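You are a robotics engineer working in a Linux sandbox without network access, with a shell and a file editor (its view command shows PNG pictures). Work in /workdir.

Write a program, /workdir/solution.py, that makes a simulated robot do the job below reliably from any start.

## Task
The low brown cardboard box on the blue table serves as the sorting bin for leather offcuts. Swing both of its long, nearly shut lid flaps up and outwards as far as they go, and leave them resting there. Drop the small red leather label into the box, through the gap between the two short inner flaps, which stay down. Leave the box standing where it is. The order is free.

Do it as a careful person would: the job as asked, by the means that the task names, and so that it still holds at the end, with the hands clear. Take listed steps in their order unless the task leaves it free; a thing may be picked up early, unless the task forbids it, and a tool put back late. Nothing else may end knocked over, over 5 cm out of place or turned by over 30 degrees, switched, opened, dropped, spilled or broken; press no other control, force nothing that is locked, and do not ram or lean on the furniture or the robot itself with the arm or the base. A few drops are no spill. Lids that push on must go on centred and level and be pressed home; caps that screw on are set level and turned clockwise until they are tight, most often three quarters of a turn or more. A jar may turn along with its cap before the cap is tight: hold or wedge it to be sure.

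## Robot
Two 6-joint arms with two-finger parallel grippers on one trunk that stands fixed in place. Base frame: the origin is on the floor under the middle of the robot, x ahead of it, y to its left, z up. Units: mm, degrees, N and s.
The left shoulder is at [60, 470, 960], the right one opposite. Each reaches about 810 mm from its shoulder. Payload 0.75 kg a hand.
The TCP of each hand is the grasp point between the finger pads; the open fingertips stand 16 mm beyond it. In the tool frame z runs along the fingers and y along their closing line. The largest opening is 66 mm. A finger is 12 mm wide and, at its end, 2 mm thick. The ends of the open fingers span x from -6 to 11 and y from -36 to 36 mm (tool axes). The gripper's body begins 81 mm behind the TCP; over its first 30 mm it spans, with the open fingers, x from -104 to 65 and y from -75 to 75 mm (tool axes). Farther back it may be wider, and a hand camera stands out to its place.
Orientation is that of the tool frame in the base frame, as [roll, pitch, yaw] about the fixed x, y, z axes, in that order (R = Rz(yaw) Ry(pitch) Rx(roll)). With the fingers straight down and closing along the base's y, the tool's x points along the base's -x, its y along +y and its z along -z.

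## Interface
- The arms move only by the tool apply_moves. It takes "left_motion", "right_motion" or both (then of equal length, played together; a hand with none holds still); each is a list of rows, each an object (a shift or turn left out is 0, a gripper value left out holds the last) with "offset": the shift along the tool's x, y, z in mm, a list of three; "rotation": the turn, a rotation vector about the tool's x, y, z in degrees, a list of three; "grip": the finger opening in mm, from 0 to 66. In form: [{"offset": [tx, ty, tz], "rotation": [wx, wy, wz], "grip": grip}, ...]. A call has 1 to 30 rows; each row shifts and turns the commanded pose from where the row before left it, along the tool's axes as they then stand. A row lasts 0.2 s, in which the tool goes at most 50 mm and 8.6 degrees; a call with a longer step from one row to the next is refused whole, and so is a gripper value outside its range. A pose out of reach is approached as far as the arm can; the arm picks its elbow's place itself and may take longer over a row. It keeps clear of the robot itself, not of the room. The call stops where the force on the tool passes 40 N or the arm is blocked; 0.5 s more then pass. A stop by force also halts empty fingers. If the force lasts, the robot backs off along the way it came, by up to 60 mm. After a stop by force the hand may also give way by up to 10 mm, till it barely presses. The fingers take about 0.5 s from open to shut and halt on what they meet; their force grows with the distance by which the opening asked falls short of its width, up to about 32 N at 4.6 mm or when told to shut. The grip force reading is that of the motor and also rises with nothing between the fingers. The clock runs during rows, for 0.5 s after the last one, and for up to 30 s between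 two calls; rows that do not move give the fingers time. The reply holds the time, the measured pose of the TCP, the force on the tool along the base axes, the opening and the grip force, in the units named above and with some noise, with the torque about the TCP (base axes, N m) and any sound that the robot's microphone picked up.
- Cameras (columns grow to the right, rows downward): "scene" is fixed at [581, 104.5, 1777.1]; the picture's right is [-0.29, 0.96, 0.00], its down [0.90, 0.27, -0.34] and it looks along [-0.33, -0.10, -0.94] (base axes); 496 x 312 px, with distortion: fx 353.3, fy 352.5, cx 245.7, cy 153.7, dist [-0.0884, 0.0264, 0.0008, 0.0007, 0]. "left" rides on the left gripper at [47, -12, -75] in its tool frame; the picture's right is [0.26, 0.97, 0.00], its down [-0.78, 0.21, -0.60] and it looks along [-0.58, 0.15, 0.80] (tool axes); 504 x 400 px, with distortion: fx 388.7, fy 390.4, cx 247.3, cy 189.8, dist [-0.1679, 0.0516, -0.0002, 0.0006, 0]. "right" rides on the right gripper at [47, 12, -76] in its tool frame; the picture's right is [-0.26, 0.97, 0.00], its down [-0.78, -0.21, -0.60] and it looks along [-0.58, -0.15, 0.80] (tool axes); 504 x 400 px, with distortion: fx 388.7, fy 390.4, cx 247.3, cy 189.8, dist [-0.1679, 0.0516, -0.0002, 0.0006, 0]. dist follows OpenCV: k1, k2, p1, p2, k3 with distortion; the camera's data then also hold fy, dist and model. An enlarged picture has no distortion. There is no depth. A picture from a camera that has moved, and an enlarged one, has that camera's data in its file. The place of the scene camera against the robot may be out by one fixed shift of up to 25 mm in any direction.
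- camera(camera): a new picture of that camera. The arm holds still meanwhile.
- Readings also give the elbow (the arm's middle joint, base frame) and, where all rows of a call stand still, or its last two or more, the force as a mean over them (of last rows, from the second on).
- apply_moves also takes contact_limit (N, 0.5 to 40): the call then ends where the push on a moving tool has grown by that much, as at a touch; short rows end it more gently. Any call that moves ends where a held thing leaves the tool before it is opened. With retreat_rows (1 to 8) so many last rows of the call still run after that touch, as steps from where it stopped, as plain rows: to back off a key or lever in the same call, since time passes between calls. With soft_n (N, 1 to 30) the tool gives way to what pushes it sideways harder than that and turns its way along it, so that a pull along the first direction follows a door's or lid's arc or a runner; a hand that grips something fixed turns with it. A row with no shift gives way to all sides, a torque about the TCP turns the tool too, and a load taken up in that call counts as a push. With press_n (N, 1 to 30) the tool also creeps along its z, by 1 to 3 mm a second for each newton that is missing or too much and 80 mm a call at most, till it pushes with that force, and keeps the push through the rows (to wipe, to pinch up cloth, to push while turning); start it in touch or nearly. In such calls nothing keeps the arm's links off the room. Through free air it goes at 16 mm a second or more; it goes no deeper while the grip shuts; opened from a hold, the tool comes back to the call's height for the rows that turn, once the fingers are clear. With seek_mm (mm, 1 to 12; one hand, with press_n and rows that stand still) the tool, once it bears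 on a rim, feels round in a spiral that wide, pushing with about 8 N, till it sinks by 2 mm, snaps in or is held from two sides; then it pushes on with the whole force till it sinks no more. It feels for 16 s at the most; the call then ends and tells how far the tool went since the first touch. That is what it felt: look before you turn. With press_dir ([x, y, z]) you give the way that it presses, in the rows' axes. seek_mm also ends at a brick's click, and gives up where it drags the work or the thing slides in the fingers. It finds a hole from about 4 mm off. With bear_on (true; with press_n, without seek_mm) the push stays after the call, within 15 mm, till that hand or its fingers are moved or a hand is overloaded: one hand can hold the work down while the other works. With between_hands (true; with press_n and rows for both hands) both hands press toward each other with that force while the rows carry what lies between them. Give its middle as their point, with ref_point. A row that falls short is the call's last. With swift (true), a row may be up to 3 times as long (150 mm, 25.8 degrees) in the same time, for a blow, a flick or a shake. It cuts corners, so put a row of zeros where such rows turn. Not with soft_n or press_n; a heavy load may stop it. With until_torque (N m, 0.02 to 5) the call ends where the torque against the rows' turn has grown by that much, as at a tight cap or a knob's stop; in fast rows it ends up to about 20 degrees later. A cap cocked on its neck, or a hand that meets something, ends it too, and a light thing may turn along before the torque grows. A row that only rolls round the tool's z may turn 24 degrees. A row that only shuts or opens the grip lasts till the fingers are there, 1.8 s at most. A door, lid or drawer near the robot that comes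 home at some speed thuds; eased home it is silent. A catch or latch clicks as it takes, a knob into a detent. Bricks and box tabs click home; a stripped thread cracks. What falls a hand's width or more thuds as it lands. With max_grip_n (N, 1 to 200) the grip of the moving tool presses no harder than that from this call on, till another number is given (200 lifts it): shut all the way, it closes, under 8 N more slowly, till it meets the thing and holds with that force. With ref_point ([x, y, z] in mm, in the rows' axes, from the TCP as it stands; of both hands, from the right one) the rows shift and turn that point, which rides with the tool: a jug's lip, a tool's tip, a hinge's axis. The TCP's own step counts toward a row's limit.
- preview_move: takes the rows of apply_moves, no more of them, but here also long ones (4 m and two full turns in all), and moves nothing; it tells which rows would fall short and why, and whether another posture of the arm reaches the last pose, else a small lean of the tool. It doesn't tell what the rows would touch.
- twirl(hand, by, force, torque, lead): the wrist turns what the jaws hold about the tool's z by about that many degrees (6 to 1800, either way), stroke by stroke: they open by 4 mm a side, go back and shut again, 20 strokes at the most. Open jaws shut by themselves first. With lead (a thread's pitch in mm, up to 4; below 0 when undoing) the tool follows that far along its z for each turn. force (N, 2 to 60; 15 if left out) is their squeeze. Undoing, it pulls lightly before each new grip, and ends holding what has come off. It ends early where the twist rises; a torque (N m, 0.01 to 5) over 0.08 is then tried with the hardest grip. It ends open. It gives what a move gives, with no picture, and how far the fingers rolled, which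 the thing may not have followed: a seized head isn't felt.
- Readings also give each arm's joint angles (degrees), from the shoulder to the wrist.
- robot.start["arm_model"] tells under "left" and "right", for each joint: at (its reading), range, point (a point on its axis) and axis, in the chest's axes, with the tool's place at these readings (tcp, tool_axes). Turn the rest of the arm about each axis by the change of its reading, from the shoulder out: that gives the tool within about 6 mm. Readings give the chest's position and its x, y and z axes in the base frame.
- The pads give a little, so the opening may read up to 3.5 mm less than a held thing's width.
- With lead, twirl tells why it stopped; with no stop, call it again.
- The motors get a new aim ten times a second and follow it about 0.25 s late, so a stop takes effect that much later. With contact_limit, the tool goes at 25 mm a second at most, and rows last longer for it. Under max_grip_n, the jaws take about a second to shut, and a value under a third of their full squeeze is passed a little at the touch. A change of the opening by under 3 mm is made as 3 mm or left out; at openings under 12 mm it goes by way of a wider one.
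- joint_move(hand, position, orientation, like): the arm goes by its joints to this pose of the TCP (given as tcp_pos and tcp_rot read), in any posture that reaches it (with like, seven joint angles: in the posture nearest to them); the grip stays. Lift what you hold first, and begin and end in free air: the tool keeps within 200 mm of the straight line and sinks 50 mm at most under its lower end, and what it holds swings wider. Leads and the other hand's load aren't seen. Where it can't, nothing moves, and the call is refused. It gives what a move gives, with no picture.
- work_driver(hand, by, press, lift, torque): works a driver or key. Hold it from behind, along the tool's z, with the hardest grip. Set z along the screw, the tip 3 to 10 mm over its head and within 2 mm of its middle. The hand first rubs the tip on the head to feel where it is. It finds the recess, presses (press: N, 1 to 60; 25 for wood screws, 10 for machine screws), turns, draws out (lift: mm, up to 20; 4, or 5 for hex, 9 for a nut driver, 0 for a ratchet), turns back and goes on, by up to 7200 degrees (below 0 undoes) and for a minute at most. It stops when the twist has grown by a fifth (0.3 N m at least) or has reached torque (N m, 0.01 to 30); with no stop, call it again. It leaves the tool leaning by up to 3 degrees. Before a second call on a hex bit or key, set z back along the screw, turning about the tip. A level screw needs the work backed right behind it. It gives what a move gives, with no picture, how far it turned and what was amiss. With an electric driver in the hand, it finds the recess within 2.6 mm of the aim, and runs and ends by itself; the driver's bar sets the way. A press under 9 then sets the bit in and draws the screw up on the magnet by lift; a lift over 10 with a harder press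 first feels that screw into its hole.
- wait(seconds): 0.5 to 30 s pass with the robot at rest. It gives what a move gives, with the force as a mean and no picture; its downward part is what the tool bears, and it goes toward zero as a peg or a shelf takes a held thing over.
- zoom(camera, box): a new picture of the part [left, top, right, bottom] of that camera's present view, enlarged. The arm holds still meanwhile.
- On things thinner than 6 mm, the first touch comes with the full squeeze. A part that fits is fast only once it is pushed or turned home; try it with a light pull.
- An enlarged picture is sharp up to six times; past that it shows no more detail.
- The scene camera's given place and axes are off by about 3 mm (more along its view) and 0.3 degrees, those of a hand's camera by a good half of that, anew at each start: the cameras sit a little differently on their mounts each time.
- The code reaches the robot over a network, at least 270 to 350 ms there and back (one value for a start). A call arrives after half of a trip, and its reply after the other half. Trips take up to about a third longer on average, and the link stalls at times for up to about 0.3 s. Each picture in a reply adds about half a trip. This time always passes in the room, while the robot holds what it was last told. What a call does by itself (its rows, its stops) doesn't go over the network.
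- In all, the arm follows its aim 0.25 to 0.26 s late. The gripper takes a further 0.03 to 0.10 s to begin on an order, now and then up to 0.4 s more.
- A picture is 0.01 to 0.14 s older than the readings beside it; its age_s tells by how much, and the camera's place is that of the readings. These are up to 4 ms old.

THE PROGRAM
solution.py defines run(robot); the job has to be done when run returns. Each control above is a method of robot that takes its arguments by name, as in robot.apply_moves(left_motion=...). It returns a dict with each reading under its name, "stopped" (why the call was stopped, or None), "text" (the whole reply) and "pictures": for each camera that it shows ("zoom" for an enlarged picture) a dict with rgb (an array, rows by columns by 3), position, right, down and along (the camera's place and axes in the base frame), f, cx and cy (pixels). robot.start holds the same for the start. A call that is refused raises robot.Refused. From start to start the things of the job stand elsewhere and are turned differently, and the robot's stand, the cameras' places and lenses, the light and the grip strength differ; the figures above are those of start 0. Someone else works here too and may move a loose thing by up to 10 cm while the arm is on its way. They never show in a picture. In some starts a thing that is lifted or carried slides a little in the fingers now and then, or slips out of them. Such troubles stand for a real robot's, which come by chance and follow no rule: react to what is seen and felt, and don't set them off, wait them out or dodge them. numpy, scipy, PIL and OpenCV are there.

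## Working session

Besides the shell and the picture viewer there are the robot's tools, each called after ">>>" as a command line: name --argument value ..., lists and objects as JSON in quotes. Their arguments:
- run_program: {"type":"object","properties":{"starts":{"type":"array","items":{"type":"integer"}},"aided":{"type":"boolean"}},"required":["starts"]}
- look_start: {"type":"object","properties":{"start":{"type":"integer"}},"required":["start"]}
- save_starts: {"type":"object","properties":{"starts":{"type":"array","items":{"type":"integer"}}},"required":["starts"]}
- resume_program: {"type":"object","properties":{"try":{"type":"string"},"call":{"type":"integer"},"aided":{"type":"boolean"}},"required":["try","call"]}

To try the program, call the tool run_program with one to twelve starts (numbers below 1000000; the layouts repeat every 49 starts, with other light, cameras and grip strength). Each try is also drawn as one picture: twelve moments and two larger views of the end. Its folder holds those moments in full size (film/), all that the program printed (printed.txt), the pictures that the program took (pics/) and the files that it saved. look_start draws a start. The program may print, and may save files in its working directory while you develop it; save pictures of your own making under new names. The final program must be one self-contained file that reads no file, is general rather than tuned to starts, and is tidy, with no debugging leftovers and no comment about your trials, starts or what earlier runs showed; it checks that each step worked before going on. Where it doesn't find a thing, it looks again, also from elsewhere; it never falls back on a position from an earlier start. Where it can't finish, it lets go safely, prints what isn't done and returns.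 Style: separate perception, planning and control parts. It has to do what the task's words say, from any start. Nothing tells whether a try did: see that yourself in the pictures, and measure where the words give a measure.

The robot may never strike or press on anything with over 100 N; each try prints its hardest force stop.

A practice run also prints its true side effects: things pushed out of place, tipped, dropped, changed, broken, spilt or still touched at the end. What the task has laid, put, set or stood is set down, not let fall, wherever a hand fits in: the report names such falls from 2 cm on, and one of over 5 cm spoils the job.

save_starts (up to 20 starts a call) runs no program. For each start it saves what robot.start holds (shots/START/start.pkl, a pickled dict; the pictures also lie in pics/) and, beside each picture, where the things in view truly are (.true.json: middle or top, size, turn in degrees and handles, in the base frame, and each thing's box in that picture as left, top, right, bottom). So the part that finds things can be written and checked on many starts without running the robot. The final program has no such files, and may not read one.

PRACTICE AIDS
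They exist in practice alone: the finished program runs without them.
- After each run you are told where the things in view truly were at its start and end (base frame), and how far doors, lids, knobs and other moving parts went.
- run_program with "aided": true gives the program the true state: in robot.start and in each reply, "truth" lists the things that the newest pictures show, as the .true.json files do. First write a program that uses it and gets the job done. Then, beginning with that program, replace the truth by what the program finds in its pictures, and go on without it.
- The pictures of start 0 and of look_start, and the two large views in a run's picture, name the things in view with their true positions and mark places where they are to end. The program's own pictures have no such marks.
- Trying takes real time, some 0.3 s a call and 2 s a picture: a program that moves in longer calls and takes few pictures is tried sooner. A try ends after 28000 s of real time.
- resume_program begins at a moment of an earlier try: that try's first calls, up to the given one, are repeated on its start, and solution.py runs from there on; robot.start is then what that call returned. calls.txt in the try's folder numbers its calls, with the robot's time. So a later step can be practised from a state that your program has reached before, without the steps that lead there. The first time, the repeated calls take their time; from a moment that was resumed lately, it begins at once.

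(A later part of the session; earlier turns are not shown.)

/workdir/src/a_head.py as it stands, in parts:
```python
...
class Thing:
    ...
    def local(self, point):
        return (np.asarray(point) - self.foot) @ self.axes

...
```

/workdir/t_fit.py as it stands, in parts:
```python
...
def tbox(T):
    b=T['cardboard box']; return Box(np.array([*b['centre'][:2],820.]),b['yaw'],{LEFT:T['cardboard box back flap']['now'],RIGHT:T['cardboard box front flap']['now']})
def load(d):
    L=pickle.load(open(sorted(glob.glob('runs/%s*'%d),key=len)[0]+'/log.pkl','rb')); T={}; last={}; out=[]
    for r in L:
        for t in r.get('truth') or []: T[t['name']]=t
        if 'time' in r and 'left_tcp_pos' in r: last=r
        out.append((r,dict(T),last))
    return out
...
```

```bash
cd /workdir && cat > t_boxmove.py <<'EOF'
from t_fit import *
for d in sorted(sum([glob.glob('runs/%s*'%a) for a in sys.argv[1:]],[])):
    L=load(d[5:]); prev=None
    for i,(r,T,last) in enumerate(L):
        c=np.array(T['cardboard box']['centre']); f=np.array([T['cardboard box back flap']['now'],T['cardboard box front flap']['now']])
        if prev is not None and np.abs(c-prev)[:2].max()>=3:
            kw=r['call'][1]; k=[q for q in kw if 'motion' in q]
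            print(d[5:],i,r['call'][0],k,len(kw[k[0]]) if k else '',c-prev,'flaps',pf,f)
        prev=c; pf=f
EOF
python t_boxmove.py 020 019 018; awk -F'[][]' '$2>=87 && $2<=127' runs/020_start15/trace.txt | grep -v fit | cut -c1-190
```

```text
019_start1 348 apply_moves ['right_motion'] 3 [2. 5. 0.] flaps [ 60.  -64.6] [ 60.  -64.7]
020_start15 77 apply_moves ['right_motion'] 3 [6. 2. 0.] flaps [ 60.  -60.6] [ 60.  -60.7]
020_start15 145 apply_moves ['right_motion'] 3 [5. 3. 0.] flaps [60. 60.] [60. 60.]
020_start15 175 apply_moves ['right_motion'] 3 [6. 0. 0.] flaps [60. 60.] [60. 60.]
020_start15 206 apply_moves ['right_motion'] 3 [5. 0. 0.] flaps [60. 60.] [60. 60.]
020_start8 207 apply_moves ['left_motion'] 3 [ 7. -1.  0.] flaps [60. 60.] [60. 60.]
[87]    label [ 403.5 -141.3  915.8  -51.5]
[87] SURVEY [ 476.  -141.9  821.8    0.    59.4  -44.7] [ 403.5 -141.3  915.8  -51.5] shift [13.7 -1.4 -3.6] || box [ 476. -140.  866.] 0.0 t0 L 60.0 R -44.6 lab [ 405. -139.  915.] -52.0 t0
[87]   TRUE moved [-71.   1.  95.] yaw -52.0 tilt 0 seen 3.0
[87]  plan swing the right flap right Swing[ -1. -40.  20.  12.  10.   0.]
[87]  plan see the box right 
[90]  plan swing the right flap right Swing[ -1. -40.  20.  12.  10.   0.]
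[93]     move {'within': 3} miss [ 0.9 -0.9 -0.3] F [17.9, 19.2, 8.6]
[95]     move {'pace': 12} miss [ 0.9 -0.3 -1.3] F [16.2, 15.4, 5.1]
[96]     move {'pace': 15, 'free': False} miss [-0.6  0.1 -0.6] F [16.8, 7.6, 5.8]
[99]    drift 0.03 173 || box [ 476. -140.  866.] 0.0 t0 L 60.0 R 48.1 lab [ 405. -139.  915.] -52.0 t0
[101]    drift 0.03 173 || box [ 476. -140.  866.] 0.0 t0 L 60.0 R 50.0 lab [ 405. -139.  915.] -52.0 t0
[103]    drift 0.03 173 || box [ 476. -140.  866.] 0.0 t0 L 60.0 R 51.8 lab [ 405. -139.  915.] -52.0 t0
[105]    drift 0.03 172 || box [ 476. -140.  866.] 0.0 t0 L 60.0 R 54.5 lab [ 405. -139.  915.] -52.0 t0
[107]    drift 0.03 172 || box [ 476. -140.  866.] 0.0 t0 L 60.0 R 56.2 lab [ 405. -139.  915.] -52.0 t0
[109]    drift 0.03 172 || box [ 476. -140.  866.] 0.0 t0 L 60.0 R 58.5 lab [ 405. -139.  915.] -52.0 t0
[111]    drift 0.36 170 || box [ 476. -140.  867.] 0.0 t0 L 60.0 R 60.0 lab [ 405. -140.  916.] -52.0 t0
[113]    drift 1.93 166 || box [ 476. -141.  869.] 0.0 t1 L 60.0 R 60.0 lab [ 405. -141.  918.] -52.0 t1
[114]     move {'pace': 15} miss [-0.8  0.8 -2.8] F [-11.9, -4.8, -7.5]
[115]  done open_flap None || box [ 476. -142.  866.] 0.0 t0 L 60.0 R 60.0 lab [ 405. -141.  915.] -52.0 t0
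[117]    label [ 404.  -142.3  913.8  -51.5]
[117] SURVEY [ 475.1 -142.7  819.8   -0.1   59.3   59. ] [ 404.  -142.3  913.8  -51.5] shift [12.4 -0.1 -5.4] || box [ 476. -142.  866.] 0.0 t0 L 60.0 R 60.0 lab [ 405. -141.  915.] -52.0 t0
[117]   TRUE same [-71.   1.  95.] yaw -52.0 tilt 0 seen 2.0
[117]  plan carry the label to the gap right Grasp[180   0]
[117]  plan get at the label right Grasp[180   0]
[120]    label [ 405.6 -141.1  913.8  -51.6]
[122]     move {'pace': 30, 'grip': np.float64(54.0), 'within': inf} miss [1.8 0.6 3.5] F [3.3, 3.4, 7.8]
[125]   !! deliver_label the label does not lie flat and in plain view || box [ 476. -142.  866.] 0.0 t0 L 60.0 R 60.0 lab [367. -99. 915.] -52.0 t0
[127]    label [364.4 -99.  913.6 -51.4]
[127] SURVEY [ 475.1 -143.   819.6   -0.1   59.6   58.7] [364.4 -99.  913.6 -51.4] shift [12.4 -0.1 -5.4] || box [ 476. -142.  866.] 0.0 t0 L 60.0 R 60.0 lab [367. -99. 915.] -52.0 t0
[127]   TRUE moved [-109.   43.   95.] yaw -52.0 tilt 0 seen 3.0
[127]  plan carry the label to the gap right Grasp[0 0]
[127]  plan get at the label right Grasp[0 0]
```

```bash
cd /workdir && cat > t_flapmove.py <<'EOF'
from t_fit import *
for d in sorted(sum([glob.glob('runs/%s*'%a) for a in sys.argv[1:]],[])):
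    L=load(d[5:]); pf=None
    for i,(r,T,last) in enumerate(L):
        f=np.array([T['cardboard box back flap']['now'],T['cardboard box front flap']['now']])
        if pf is not None and 3.5<np.abs(f-pf).max()<60 and (np.minimum(f,pf)[np.argmax(np.abs(f-pf))]<35):
            kw=r['call'][1]; k=[q for q in kw if 'motion' in q]; b=tbox(T); n=k[0][:-7] if k else 'right'
            print(d[5:],i,r['call'][0],n,len(kw[k[0]]) if k else '','flaps',pf,f,'tcp',b.local(L[i-1][2][n+'_tcp_pos']),b.local(last[n+'_tcp_pos']))
        pf=f
EOF
python t_flapmove.py 020 019 018;  awk -F'[][]' '$2>=58 && $2<=86' runs/020_start15/trace.txt | grep -v "fit\|touch" | cut -c1-190
```

```text
020_start15 79 apply_moves right 9 flaps [ 60.  -60.7] [ 60.  -44.6] tcp [-69.9  25.3 112. ] [-78.1 -16.4 225.4]
[58]    label [ 407.6 -117.8  916.1  -85.3]
[58] SURVEY [ 470.6 -143.8  822.1    0.1   59.7  -60.8] [ 407.6 -117.8  916.1  -85.3] shift [13.7 -1.4 -3.6] || box [ 470. -142.  866.] 0.0 t0 L 60.0 R -60.6 lab [ 409. -116.  915.] 94.0 t0
[58]   TRUE moved [-61.  26.  95.] yaw 94.0 tilt 0 seen 2.0
[58]  plan carry the label to the gap right Grasp[180  -5]
[58]  plan get at the label right Grasp[180  -5]
[61]    label [ 407.7 -119.6  916.1  -86.4]
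[63]     move {'pace': 30, 'grip': np.float64(54.0), 'within': inf} miss [ 0.6  0.5 -2.2] F [-15.1, -18.0, -5.6]
[65]     move {'pace': 15, 'grip': np.float64(54.0), 'within': inf} miss [ 1.2 -0.6 -1.3] F [3.0, 4.5, 6.1]
[69]     move {'pace': 10, 'grip': np.float64(54.0), 'within': 2.5} miss [-0.5  0.2  0.7] F [-1.9, -1.8, -7.9]
[78]    grip (0,) 35.6 || box [ 476. -140.  866.] 0.0 t0 L 60.0 R -60.7 lab [ 407. -115.  916.] 94.0 t0
[78]  plan reach the gap right [-68.3  33.1 114.2]
[79]     move {'pace': 18} miss [0.2 1.4 1.1] F [-2.9, -1.7, -9.0]
[83]  done put_label_back None || box [ 476. -140.  866.] 0.0 t0 L 60.0 R -44.6 lab [ 405. -139.  915.] -52.0 t0
[85]   !! deliver_label the right arm stopped early: stopped in row 5 (right hand): the held thing left the tool; the commanded pose is now the measured one || box [ 476. -140.  866.] 0.0 t0
```

```bash
cd /workdir && ls && wc -l src/*.py && cat build.sh && cat src/a_head.py src/b_see.py
```

```text
build.sh
dev.py
ed.py
inject.py
inject2.py
mont.py
old
pics
pics.py
reach.py
rep.py
resume.py
runs
shots
solution.py
spy.py
src
start0
t_boxmove.py
t_close.py
t_col.py
t_col2.py
t_dims.py
t_drift.py
t_fit.py
t_flapmove.py
t_lab.py
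t_lag.py
t_lag2.py
t_lag3.py
t_map.py
t_plan.py
t_red.py
t_red2.py
t_red3.py
t_scene.py
t_slip.py
t_touch.py
t_transit.py
t_x.py
tab.py
tmp
x1.py
x2.py
x3.py
x4.py
x5.py
x6.py
xlib.py
  190 src/a_head.py
  410 src/b_see.py
  326 src/c_plan.py
  165 src/d_ctl.py
  310 src/e_job.py
 1401 total
#!/bin/bash
# build.sh [dev files...]
cd /workdir && cat src/a_head.py src/b_see.py src/c_plan.py src/d_ctl.py src/e_job.py "$@" > solution.py && python -c "
import ast;ast.parse(open('solution.py').read())" && wc -l solution.py
"""Open both long flaps of the cardboard box and drop the red label into it.

Parts, in order: geometry, perception, planning, control, the job.
Units are mm, degrees and N, in the base frame unless a name says otherwise.
"""
import itertools
from contextlib import contextmanager, suppress
from dataclasses import dataclass, replace
from functools import partial

import cv2
import numpy as np
from numpy.lib.stride_tricks import sliding_window_view
from scipy.spatial.transform import Rotation

# ============================================================================
# Geometry
# ============================================================================

LEFT, RIGHT = 1, -1                     # sides of the box and of the robot: the sign of y
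NAME = {LEFT: "left", RIGHT: "right"}

TABLE_GUESS = 820.0                     # a workbench's height, to start the first fit from
BOX_HALF = np.array([154.0, 124.0, 47.0])
DECK = 94.0                             # top of the short inner flaps over the table
GAP_HALF = 30.0                         # half the gap between the inner flaps
HINGE_Y, HINGE_Z = 123.0, 98.0          # the long flaps' hinges, in the box's frame
FLAP_HALF = np.array([151.3, 1.5, 61.0])
FLAP_AJAR, FLAP_STOP = -60.0, 60.0      # flap angles count outwards from upright
LABEL_HALF = np.array([27.0, 18.0, 1.5])


def turn(axis, degrees):
    """Matrices of turns about the x, y or z axis."""
    k = "xyz".index(axis)
    i, j, a = (k + 1) % 3, (k + 2) % 3, np.radians(degrees)
    rot = np.zeros(np.shape(a) + (3, 3))
    rot[..., k, k], rot[..., i, i], rot[..., j, j] = 1, np.cos(a), np.cos(a)
    rot[..., j, i], rot[..., i, j] = np.sin(a), -np.sin(a)
    return rot


def matrix(rotvec):
    return Rotation.from_rotvec(rotvec, degrees=True).as_matrix()


def rotvec(rot):
    return Rotation.from_matrix(rot).as_rotvec(degrees=True)


def unit(v):
    return v / np.maximum(np.linalg.norm(v, axis=-1, keepdims=True), 1e-9)


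def vector(*parts):
    return np.stack(np.broadcast_arrays(*parts), axis=-1).astype(float)


@dataclass
class Pose:
    """A place of the tool with its axes as columns, or an array of such."""
    position: np.ndarray
    axes: np.ndarray

    @classmethod
    def putting(cls, tool_point, target, axes):
        """The pose with these axes that puts a point of the tool at the target."""
        return cls(target - axes @ tool_point, axes)

    def __getitem__(self, index):
        return Pose(self.position[index], self.axes[index])

    def at(self, local):
        return self.position + self.axes @ np.asarray(local, float)

    def moved(self, shift):
        return Pose(self.position + shift, self.axes)

    def advanced(self, local):
        return Pose(self.at(local), self.axes)


@dataclass
class Block:
    """A cuboid: its middle, its axes as columns, and half its size along each."""
    centre: np.ndarray
    axes: np.ndarray
    half: np.ndarray

    def distance(self, points):
        """Distance of points from the surface; negative inside."""
        over = np.abs((points - self.centre) @ self.axes) - self.half
        return np.linalg.norm(np.maximum(over, 0), axis=-1) + np.minimum(over.max(axis=-1), 0)

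    def entry(self, origin, rays):
        """For each ray, the multiple of it at which it enters the block; inf if it misses."""
        start, way = (origin - self.centre) @ self.axes, rays @ self.axes
        way = np.where(np.abs(way) < 1e-9, 1e-9, way)
        a, b = (-self.half - start) / way, (self.half - start) / way
        near, far = np.minimum(a, b).max(axis=-1), np.maximum(a, b).min(axis=-1)
        return np.where((near <= far) & (far > 0), near, np.inf)


@dataclass
class Thing:
    """Something that stands level: the middle of its underside, and its turn about z."""
    foot: np.ndarray
    yaw: float

    @property
    def axes(self):
        return turn("z", self.yaw)

    def at(self, local):
        return self.foot + np.asarray(local, float) @ self.axes.T

    def local(self, point):
        return (np.asarray(point) - self.foot) @ self.axes

    def values(self):
        return np.r_[self.foot, self.yaw]

    def moved(self, shift):
        return replace(self, foot=self.foot + shift)

    def entry(self, origin, rays):
        return np.min([block.entry(origin, rays) for block in self.blocks()], axis=0)


@dataclass
class Label(Thing):
    @classmethod
    def of(cls, values):
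        return cls(np.array(values[:3]), values[3])

    def blocks(self):
        return [Block(self.at([0, 0, LABEL_HALF[2]]), self.axes, LABEL_HALF)]

    def rims(self):
        return np.zeros((3, 0, 3))


@dataclass
class Box(Thing):
    """The box's x runs along its hinges; flaps holds the angle of each long flap by side."""
    flaps: dict

    @classmethod
    def of(cls, values):
        return cls(np.array(values[:3]), values[3], {LEFT: values[4], RIGHT: values[5]})

    def values(self):
        return np.r_[self.foot, self.yaw, self.flaps[LEFT], self.flaps[RIGHT]]

    def with_flap(self, side, angle):
        return replace(self, flaps={**self.flaps, side: angle})

    def flap_point(self, side, x, radius, angle):
        """Points given by their place along a flap's hinge and by polar coordinates about it."""
        a = np.radians(angle)
        return self.at(vector(x, side * (HINGE_Y + radius * np.sin(a)), HINGE_Z + radius * np.cos(a)))

    def flap_block(self, side):
        angle = self.flaps[side]
        return Block(self.flap_point(side, 0, FLAP_HALF[2], angle),
                     self.axes @ turn("x", -side * angle), FLAP_HALF)

    def body_block(self):
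        return Block(self.at([0, 0, BOX_HALF[2]]), self.axes, BOX_HALF)

    def blocks(self):
        return [self.body_block(), self.flap_block(LEFT), self.flap_block(RIGHT)]

    def in_gap(self, point):
        x, y, z = self.local(point)
        return abs(x) < GAP_HALF and abs(y) < BOX_HALF[1] and z < DECK + 5

    def rims(self):
        """Edges of lit faces that show within the outline: points, directions, outward normals."""
        t, (x, y, _) = np.linspace(-0.95, 0.95, 30)[:, None], self.axes.T
        lines = [(self.at([s * GAP_HALF, 0, DECK]), y * BOX_HALF[1], -s * x) for s in (1, -1)]
        for side in (LEFT, RIGHT):
            flap = self.flap_block(side)
            length, thickness, width = (flap.axes * flap.half).T
            face = flap.centre + side * thickness
            lines += [(face + width, length, unit(width)), (face - length, width, -x)]
        return np.concatenate([np.broadcast_arrays(middle + t * half, unit(half), out)
                               for middle, half, out in lines], axis=1)


# ============================================================================
# Perception
# ============================================================================

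NO_ERROR = np.zeros(3)
CARDBOARD = np.array([1.185, 1.0, 0.78])    # its colour in a picture without a cast


def ramp(x, low, high):
    return np.clip((x - low) / (high - low), 0, 1)


class Picture:
    """A picture with its camera. The camera's error is taken as a turn about pivot."""

    def __init__(self, data, pivot=None, shift=0.0):
        self.rgb = np.asarray(data["rgb"], np.float32)
        self.position = np.array(data["position"], float) + shift
        self.axes = Rotation.from_matrix(np.column_stack([data[k] for k in ("right", "down", "along")])).as_matrix()
        self.pivot = self.position if pivot is None else pivot
        self.focal = np.array([data["f"], data.get("fy", data["f"])])
        self.middle = np.array([data["cx"], data["cy"]])
        self.dist = np.array(data.get("dist", np.zeros(5)), float)
        self.size = np.array(self.rgb.shape[1::-1])
        self.gains = np.ones(3, np.float32)

    def camera(self, error):
        """Place and axes of the camera, given its error as a rotation vector."""
        rot = matrix(error)
        return self.pivot + rot @ (self.position - self.pivot), rot @ self.axes

    def project(self, points, error=NO_ERROR):
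        """Pixels of points; those behind or far beside the camera land far outside."""
        position, axes = self.camera(error)
        seen = (np.atleast_2d(points) - position) @ axes
        x, y = (seen[:, :2] / np.maximum(seen[:, 2:], 1e-3)).T
        k1, k2, p1, p2, k3 = self.dist
        r2 = np.minimum(x * x + y * y, 1.5)
        gain = 1 + r2 * (k1 + r2 * (k2 + r2 * k3))
        x, y = np.clip(x, -9, 9), np.clip(y, -9, 9)
        bent = np.c_[x * gain + 2 * p1 * x * y + p2 * (r2 + 2 * x * x),
                     y * gain + 2 * p2 * x * y + p1 * (r2 + 2 * y * y)]
        return self.middle + self.focal * bent

    def rays(self, pixels, error=NO_ERROR):
        """The camera's place and the directions in which it sees these pixels."""
        position, axes = self.camera(error)
        flat = ((np.atleast_2d(pixels) - self.middle) / self.focal).reshape(-1, 1, 2)
        flat = cv2.undistortPoints(flat, np.eye(3), self.dist).reshape(-1, 2)
        return position, np.c_[flat, np.ones(len(flat))] @ axes.T

    def on_level(self, pixels, height, error=NO_ERROR):
        position, rays = self.rays(pixels, error)
        return position + rays * ((height - position[2]) / np.minimum(rays[:, 2:], -1e-3))

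    def shows(self, pixels, border=0):
        return np.all((pixels >= border) & (pixels <= self.size - 1 - border), axis=-1)

    def cardboard_colours(self, box):
        """Colours from the top of the box or, if that is not known yet, the warmest in reach of the arms."""
        pixels = np.mgrid[3:self.size[0]:5, 3:self.size[1]:5].reshape(2, -1).T
        colours = cv2.blur(self.rgb, (3, 3))[pixels[:, 1], pixels[:, 0]]
        usable = (colours.sum(axis=1) > 200) & (colours.max(axis=1) < 245)
        if box is None:
            x, y, _ = self.on_level(pixels, TABLE_GUESS + DECK).T
            colours = colours[usable & (np.abs(x - 520) < 200) & (np.abs(y) < 400)]
            return colours[np.argsort((colours[:, 2] + 1) / (colours[:, 0] + 1))[:len(colours) // 6]]
        eye, rays = self.rays(pixels)
        depth = box.entry(eye, rays)
        return colours[usable & np.isfinite(depth) & (eye[2] + depth * rays[:, 2] > box.foot[2] + DECK - 3)]

    def evidence(self, kind):
        """Per pixel +1 where it has the colour of this kind of thing, -1 where it has another,
        0 where it is as dark as the robot; and a linear colour signal to locate edges in."""
        smooth, balanced = cv2.GaussianBlur(self.rgb, (0, 0), 0.8), self.rgb * self.gains
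        r, g, b = cv2.split(smooth * self.gains)
        total = r + g + b + 15
        warm, rosy = (r - b) / total, (r - 2 * g + b) / (2 * total)
        known = np.maximum(ramp(total, 170, 230), ramp(np.abs(r - b), 12, 22))
        is_red = ramp(rosy, 0.04, 0.07) * ramp(warm, 0.02, 0.08)
        if kind is Label:
            return (2 * is_red - 1) * known, balanced[..., 0] - balanced[..., 1]
        burnt = ramp(smooth.max(axis=2), 240, 250)
        is_card = np.maximum(ramp(rosy, -0.05, -0.03), burnt) * ramp(warm + 0.03 * burnt, 0.045, 0.085)
        return (2 * is_card - 1) * known * (1 - is_red), balanced[..., 0] - balanced[..., 2]


def sample(image, pixels):
    """Image values at pixels (an array of rows of points); 0 outside the image."""
    if pixels.size == 0:
        return np.zeros(pixels.shape[:2])
    return cv2.remap(image, pixels.astype(np.float32), None, cv2.INTER_LINEAR, borderValue=0)


def edge_samples(half, spacing):
    """Points on the twelve edges of a cuboid, clear of its corners, and their edges' axes."""
    points, along = [], []
    for axis in range(3):
        if half[axis] > 2 * spacing:
            span = half[axis] - max(spacing / 2, 4.5)
            for t, a, b in itertools.product(np.linspace(-span, span, int(2 * span / spacing) + 1), (-1, 1), (-1, 1)):
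                points.append(np.roll([t, a * half[(axis + 1) % 3], b * half[(axis + 2) % 3]], axis))
                along.append(np.eye(3)[axis])
    return np.array(points), np.array(along)


@dataclass
class Fit:
    thing: Thing
    error: np.ndarray       # of the camera's axes, as a rotation vector
    spread: np.ndarray      # standard deviations of the thing's values and of the error
    count: int              # of the points on the thing's edges that lie on an edge in the picture
    support: float          # their share of those that are in plain view

    def holds(self, count):
        return self.count >= count and self.support >= 0.7


class OutlineFit:
    """Fits a thing's edges to a picture. The state is the thing's values followed by the
    camera's error; sigma tells for each how far it may be from the guess."""

    TICKS = np.arange(-12, 13)

    def __init__(self, picture, guess, error, sigma):
        self.picture, self.kind = picture, type(guess)
        self.prior, self.sigma = np.r_[guess.values(), error], np.array(sigma, float)
        self.evidence, self.signal = picture.evidence(self.kind)
        self.light = cv2.GaussianBlur(picture.rgb.mean(axis=2), (0, 0), 0.7)
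        spacing = 1.5 if self.kind is Label else 7.0
        self.samples = [edge_samples(block.half, spacing) for block in guess.blocks()]

    def points(self, state):
        """All sample points: those of the blocks' edges, then those of the rims."""
        thing = self.kind.of(state)
        edges = [b.centre + p @ b.axes.T for b, (p, _) in zip(thing.blocks(), self.samples)]
        return np.vstack(edges + [thing.rims()[0]])

    def lines(self, state, index, along, outward):
        """Indices, pixels and outward normals in the picture of these sample points."""
        points = self.points(state)[index]
        pixels, ahead, beside = (self.picture.project(points + d, state[-3:]) for d in (0, along, outward))
        normals = unit(ahead - pixels)[:, ::-1] * [1, -1]
        return index, pixels, normals * np.sign(np.sum(normals * (beside - pixels), axis=1))[:, None]

    def outline(self, state):
        """Search lines at the points that have the background on one side."""
        blocks, eye = self.kind.of(state).blocks(), self.picture.camera(state[-3:])[0]
        along = np.vstack([a @ b.axes.T for b, (_, a) in zip(blocks, self.samples)])
        rays = self.points(state)[:len(along)] - eye
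        aside = 0.05 * unit(np.cross(rays, along))
        free = [np.all([np.isinf(b.entry(eye, rays + s * d * aside)) for b in blocks for d in (1, 120)], axis=0)
                for s in (1, -1)]
        index = np.flatnonzero(free[0] != free[1])
        return self.lines(state, index, along[index], (aside * np.where(free[0], 1, -1)[:, None])[index])

    def rims(self, state):
        """Search lines at the rim points in view that have more of the thing behind them."""
        thing, eye = self.kind.of(state), self.picture.camera(state[-3:])[0]
        points, along, outward = thing.rims()
        inside, beyond = (thing.entry(eye, points + d * outward - eye) for d in (-3, 8))
        index = np.flatnonzero((np.abs(inside - 1) < 1e-3) & (beyond > 0.999) & np.isfinite(beyond))
        first = sum(len(p) for p, _ in self.samples)
        return self.lines(state, first + index, along[index], outward[index])

    def profiles(self, image, pixels, normals, step):
        return sample(image, pixels[:, None] + normals[:, None] * (self.TICKS * step)[None, :, None])

    def steepest(self, profiles, best):
        """Where the profiles fall, near the ticks best + 4."""
        near = best[:, None] + np.arange(1, 8)
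        fall = np.maximum(-np.diff(np.take_along_axis(profiles, near, axis=1), axis=1), 0) ** 2 + 1e-6
        return np.sum(fall * (self.TICKS[near[:, 1:]] - 0.5), axis=1) / fall.sum(axis=1)

    def colour_edges(self, pixels, normals, step):
        """Offsets along the normals to the nearest edges of the thing's colour, where there
        is one, and where the picture could have shown one."""
        window = sliding_window_view(self.profiles(self.evidence, pixels, normals, step), 9, axis=1)
        inner, outer = window[..., :4].mean(axis=2), -window[..., 5:].mean(axis=2)
        best = np.argmax(inner + outer - 0.02 * np.abs(self.TICKS[4:-4]), axis=1)
        found = np.minimum(inner, outer)[np.arange(len(best)), best] > 0.45
        offsets = step * self.steepest(self.profiles(self.signal, pixels, normals, step), best)
        open_view = (np.abs(window[:, 8, :3]).mean(axis=1) > 0.6) & (np.abs(window[:, 8, 6:]).mean(axis=1) > 0.6)
        return offsets, found, open_view

    def shade_edges(self, pixels, normals, step):
        """The same for edges where a face of the thing's colour drops into shade."""
        light = self.profiles(self.light, pixels, normals, step)
        evidence = self.profiles(self.evidence, pixels, normals, step)
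        window = sliding_window_view(light, 9, axis=1)
        drop = window[..., 2:4].mean(axis=2) - window[..., 5:7].mean(axis=2)
        best = np.argmax(drop * (1 - 0.04 * np.abs(self.TICKS[4:-4])), axis=1)
        rows, shown = np.arange(len(best)), self.picture.shows(pixels, 8 * step)
        found = (drop[rows, best] > 0.12 * window[rows, best, 1] + 2) & (evidence[rows, best] > 0.5)
        return step * self.steepest(light, best), found & shown, (evidence[:, 8] > 0.5) & shown

    def match(self, state, step, with_rims=True):
        """For all search lines: their points' indices, their normals, and what is found on them."""
        index, pixels, normals = self.outline(state)
        matches = [(index, normals, *self.colour_edges(pixels, normals, step))]
        if with_rims:
            index, pixels, normals = self.rims(state)
            matches.append((index, normals, *self.shade_edges(pixels, normals, step)))
        return map(np.concatenate, zip(*matches))

    def contrast(self, state, shifts, width):
        """How well the outline, shifted by each of these pixel offsets, parts the colours."""
        _, pixels, normals = self.outline(state)
        inner, outer = (sample(self.evidence, shifts[:, None] + pixels + s * width * normals) for s in (-1, 1))
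        return np.sum(np.minimum(inner, -outer), axis=1)

    def agreement(self, state):
        """How many sample points lie near an edge, less those that plainly lie on none."""
        _, _, offsets, found, open_view = self.match(state, 1)
        near = found * np.exp(-(offsets / 3) ** 2)
        return np.sum(near - (1 - near) * open_view)

    def step(self, state, index, normals, offsets, scale):
        """One robust Gauss-Newton step; returns the new state and its information matrix."""
        def across(x):
            return np.sum(self.picture.project(self.points(x)[index], x[-3:]) * normals, axis=1)
        base = across(state)
        slope = np.column_stack([(across(state + 0.01 * e) - base) / 0.01 for e in np.eye(len(state))])
        change = np.zeros(len(state))
        for width in (4 * scale, 2 * scale, scale, scale):
            weight = 0.15 / scale ** 2 / (1 + ((offsets - slope @ change) / (1.5 * width)) ** 2) ** 2
            information = slope.T @ (slope * weight[:, None]) + np.diag(self.sigma ** -2)
            pull = slope.T @ (weight * offsets) + (self.prior - state) / self.sigma ** 2
            change = np.linalg.solve(information, pull)
        return state + change, information

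    def slide(self, state, reach):
        """The state that moves the outline, within reach pixels, to where it fits best."""
        ticks = np.arange(-reach, reach + 1, 4.0)
        shifts = np.array(list(itertools.product(ticks, ticks)))
        shift = shifts[np.argmax(sum(self.contrast(state, shifts, w) for w in (4, 10, 16)))]
        index, pixels, normals = self.outline(state)
        shown = self.picture.shows(pixels + shift)
        index, goals, normals = index[shown], pixels[shown] + shift, normals[shown]
        for scale in (reach, 4.0):
            now = self.picture.project(self.points(state)[index], state[-3:])
            state, _ = self.step(state, index, normals, np.sum(normals * (goals - now), axis=1), scale)
        return state

    def solve(self, reach=0):
        """Refine the guess, after a search over reach pixels either way."""
        state = self.prior
        in_view = self.picture.shows(self.outline(state)[1]).sum() > 40
        if reach and in_view:
            state = self.slide(state, reach)
        for step in (4, 4, 3, 2, 2, 1, 1, 1) if in_view else (6, 5, 4, 3, 2, 2, 1, 1):
            index, normals, offsets, found, open_view = self.match(state, step, step <= 2 or not in_view)
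            if found.sum() < 8:
                return Fit(self.kind.of(self.prior), self.prior[-3:], self.sigma, 0, 0.0)
            state, information = self.step(state, index[found], normals[found], offsets[found], 0.7 * step ** 1.5)
        good = found & (np.abs(offsets) < 2.0)
        return Fit(self.kind.of(state), state[-3:], np.sqrt(np.diag(np.linalg.inv(information))),
                   good.sum(), good.sum() / max((good | open_view).sum(), 1))


def blobs(picture, kind, least=12):
    """Pixel sets with the colour of this kind of thing, the largest first."""
    mask = (picture.evidence(kind)[0] > 0.3).astype(np.uint8)
    count, marks, stats, _ = cv2.connectedComponentsWithStats(mask)
    order = sorted(range(1, count), key=lambda i: -stats[i, cv2.CC_STAT_AREA])
    return [np.argwhere(marks == i)[:, ::-1].astype(float) for i in order if stats[i, cv2.CC_STAT_AREA] >= least]


def footprint(points):
    """Middle, long side, short side and the long side's direction of the rectangle round points."""
    middle, (a, b), angle = cv2.minAreaRect(points[:, :2].astype(np.float32))
    return np.array(middle), max(a, b), min(a, b), ((angle if a >= b else angle + 90) + 90) % 180 - 90


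def discover_box(picture):
    """The box with its flaps ajar, from the largest patches of cardboard colour in a scene picture."""
    fits = []
    for pixels in blobs(picture, Box, 2000)[:3]:
        middle, _, _, yaw = footprint(picture.on_level(pixels, TABLE_GUESS + HINGE_Z + 12))
        guess = Box(np.r_[middle, TABLE_GUESS], yaw, {LEFT: FLAP_AJAR, RIGHT: FLAP_AJAR})
        fits.append(OutlineFit(picture, guess, NO_ERROR, [30, 30, 30, 15, 1, 1, 0.3, 0.3, 0.3]).solve(8))
    fits = [fit for fit in fits if fit.holds(80)]
    return max(fits, key=lambda fit: fit.count).thing if fits else None


def follow_box(picture, box):
    """The fit of a box that may have been pushed about the table since it was last seen."""
    fitter = OutlineFit(picture, box, NO_ERROR, [40, 40, 1, 10, 1, 1, 0.1, 0.1, 0.1])
    fit = fitter.solve()
    if fit.support < 0.85:
        reach = 120 * picture.focal[0] / np.linalg.norm(box.foot - picture.position)
        fit = max(fit, fitter.solve(reach), key=lambda each: each.count)
    return fit


def measure_flaps(picture, box):
    """The fit of a box whose flaps may stand at any angle."""
    sigma = [6, 6, 1, 2, 3, 3, 0.1, 0.1, 0.1]
    fitter = OutlineFit(picture, box, NO_ERROR, sigma)
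    for side in (LEFT, RIGHT):
        expected = box.flaps[side]
        choices = [box.with_flap(side, angle) for angle in np.r_[expected, -87:FLAP_STOP + 4:3]]
        box = max(choices, key=lambda each: fitter.agreement(np.r_[each.values(), NO_ERROR])
                  + 15 * (each.flaps[side] == expected))
    return OutlineFit(picture, box, NO_ERROR, sigma).solve()


def label_blobs(picture, least):
    """Red pixel sets, without the orange ones that cardboard gives in deep shade."""
    for pixels in blobs(picture, Label, least)[:10]:
        columns, rows = pixels.astype(int).T
        r, g, b = picture.rgb[rows, columns].mean(axis=0) * picture.gains
        if g - b < 0.19 * (r - g):
            yield pixels


def find_label(picture, error, box, level=None):
    """The label, if the picture shows it on the table or on top of the box.
    Unless its level is given, it is taken to lie on what the camera would see there without it."""
    found = []
    for pixels in label_blobs(picture, 40):
        eye, (ray,) = picture.rays(pixels.mean(axis=0), error)
        depth = box.entry(eye, ray)
        height = level or (eye[2] + depth * ray[2] if np.isfinite(depth) else box.foot[2])
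        middle, length, width, yaw = footprint(picture.on_level(pixels, height + 2, error))
        label = Label(np.r_[middle, height], yaw)
        misfit = np.abs([length, width] / (2 * LABEL_HALF[:2]) - 1).sum()
        x, y, _ = box.local(label.foot)
        if box.in_gap(label.foot):
            limit = 0.25 * (eye[2] - height < 300)      # it bridges the gap, which shows only from nearby
        elif abs(x - 40) < 200 and abs(y) < 400 and length > 28:
            limit = 1.3                                 # it may be half hidden or stand on its edge
        else:
            limit = 0.7 * (np.hypot(x, y) < 520)
        if misfit < limit:
            found.append((misfit, label))
    return min(found, key=lambda each: each[0])[1] if found else None


def shows_label_inside(picture, error, box):
    """Whether the label shows through the gap between the inner flaps, smaller than if it lay on them."""
    for pixels in label_blobs(picture, 150):
        points = box.local(picture.on_level(pixels, box.foot[2] + DECK, error))
        through = np.all(np.abs(points[:, :2]) < [GAP_HALF + 3, BOX_HALF[1]], axis=1)
        if through.mean() > 0.9 and footprint(points)[1] < 1.8 * LABEL_HALF[0]:
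            return True
    return False


def shows_red(picture, error, point):
    """Whether the picture has the label's colour round this point."""
    ticks = np.arange(-30, 31, 6)
    pixels = picture.project(point, error) + np.array(list(itertools.product(ticks, ticks)))
    return np.mean(sample(picture.evidence(Label)[0], pixels[None]) > 0.3) > 0.2


def edge_offsets(picture, box, side):
    """How far, in mm, the picture's edges lie beside the box's sample points.
    It is nan where there is no edge, and near the flap on this side."""
    fitter = OutlineFit(picture, box, NO_ERROR, np.ones(9))
    points = fitter.points(fitter.prior)
    index, _, offsets, found, _ = fitter.match(fitter.prior, 1)
    result = np.full(len(points), np.nan)
    result[index[found]] = offsets[found]
    result[side * box.local(points)[:, 1] > 90] = np.nan
    return result * np.linalg.norm(points - picture.position, axis=1) / picture.focal[0]


def drift(before, after):
    """How far the box has moved between two sets of edge offsets."""
    change = (after - before)[np.isfinite(after - before)]
    if len(change) < 15:
        return 0.0
    return np.percentile(np.abs(np.median(sliding_window_view(change, 9), axis=1)), 90)


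class Camera:
    """A camera whose colour cast is learned from the picture that has shown the most cardboard."""

    def __init__(self, robot, name):
        self.robot, self.name = robot, name
        self.gains, self.samples = np.ones(3, np.float32), 60
        self.shift = np.zeros(3)            # corrects the camera's given place

    def develop(self, data, box, pivot=None):
        picture = Picture(data, pivot, self.shift)
        colours = picture.cardboard_colours(box)
        if len(colours) > self.samples:
            gains = CARDBOARD / np.median(colours / colours[:, 1:2], axis=0)
            if np.abs(np.log(gains)).max() < 0.33:
                self.gains, self.samples = gains.astype(np.float32), 60 if box is None else len(colours)
        picture.gains = self.gains
        return picture

    def first_picture(self, box):
        return self.develop(self.robot.start["pictures"][self.name], box)

    def picture(self, box, pivot=None):
        return self.develop(self.robot.camera(camera=self.name)["pictures"][self.name], box, pivot)

    def close_up(self, box):
        """An enlarged picture of the box, for a camera that stands still."""
        view, middle = self.first_picture(box), box.at([0, 0, DECK])
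        width = min(700 * view.focal[0] / np.linalg.norm(middle - view.position), view.size[0])
        half = np.floor(view.size * width / view.size[0] / 2)
        centre = np.clip(view.project(middle)[0].round(), half, view.size - half)
        frame = [int(v) for v in np.r_[centre - half, centre + half]]
        return self.develop(self.robot.zoom(camera=self.name, box=frame)["pictures"]["zoom"], box)
```

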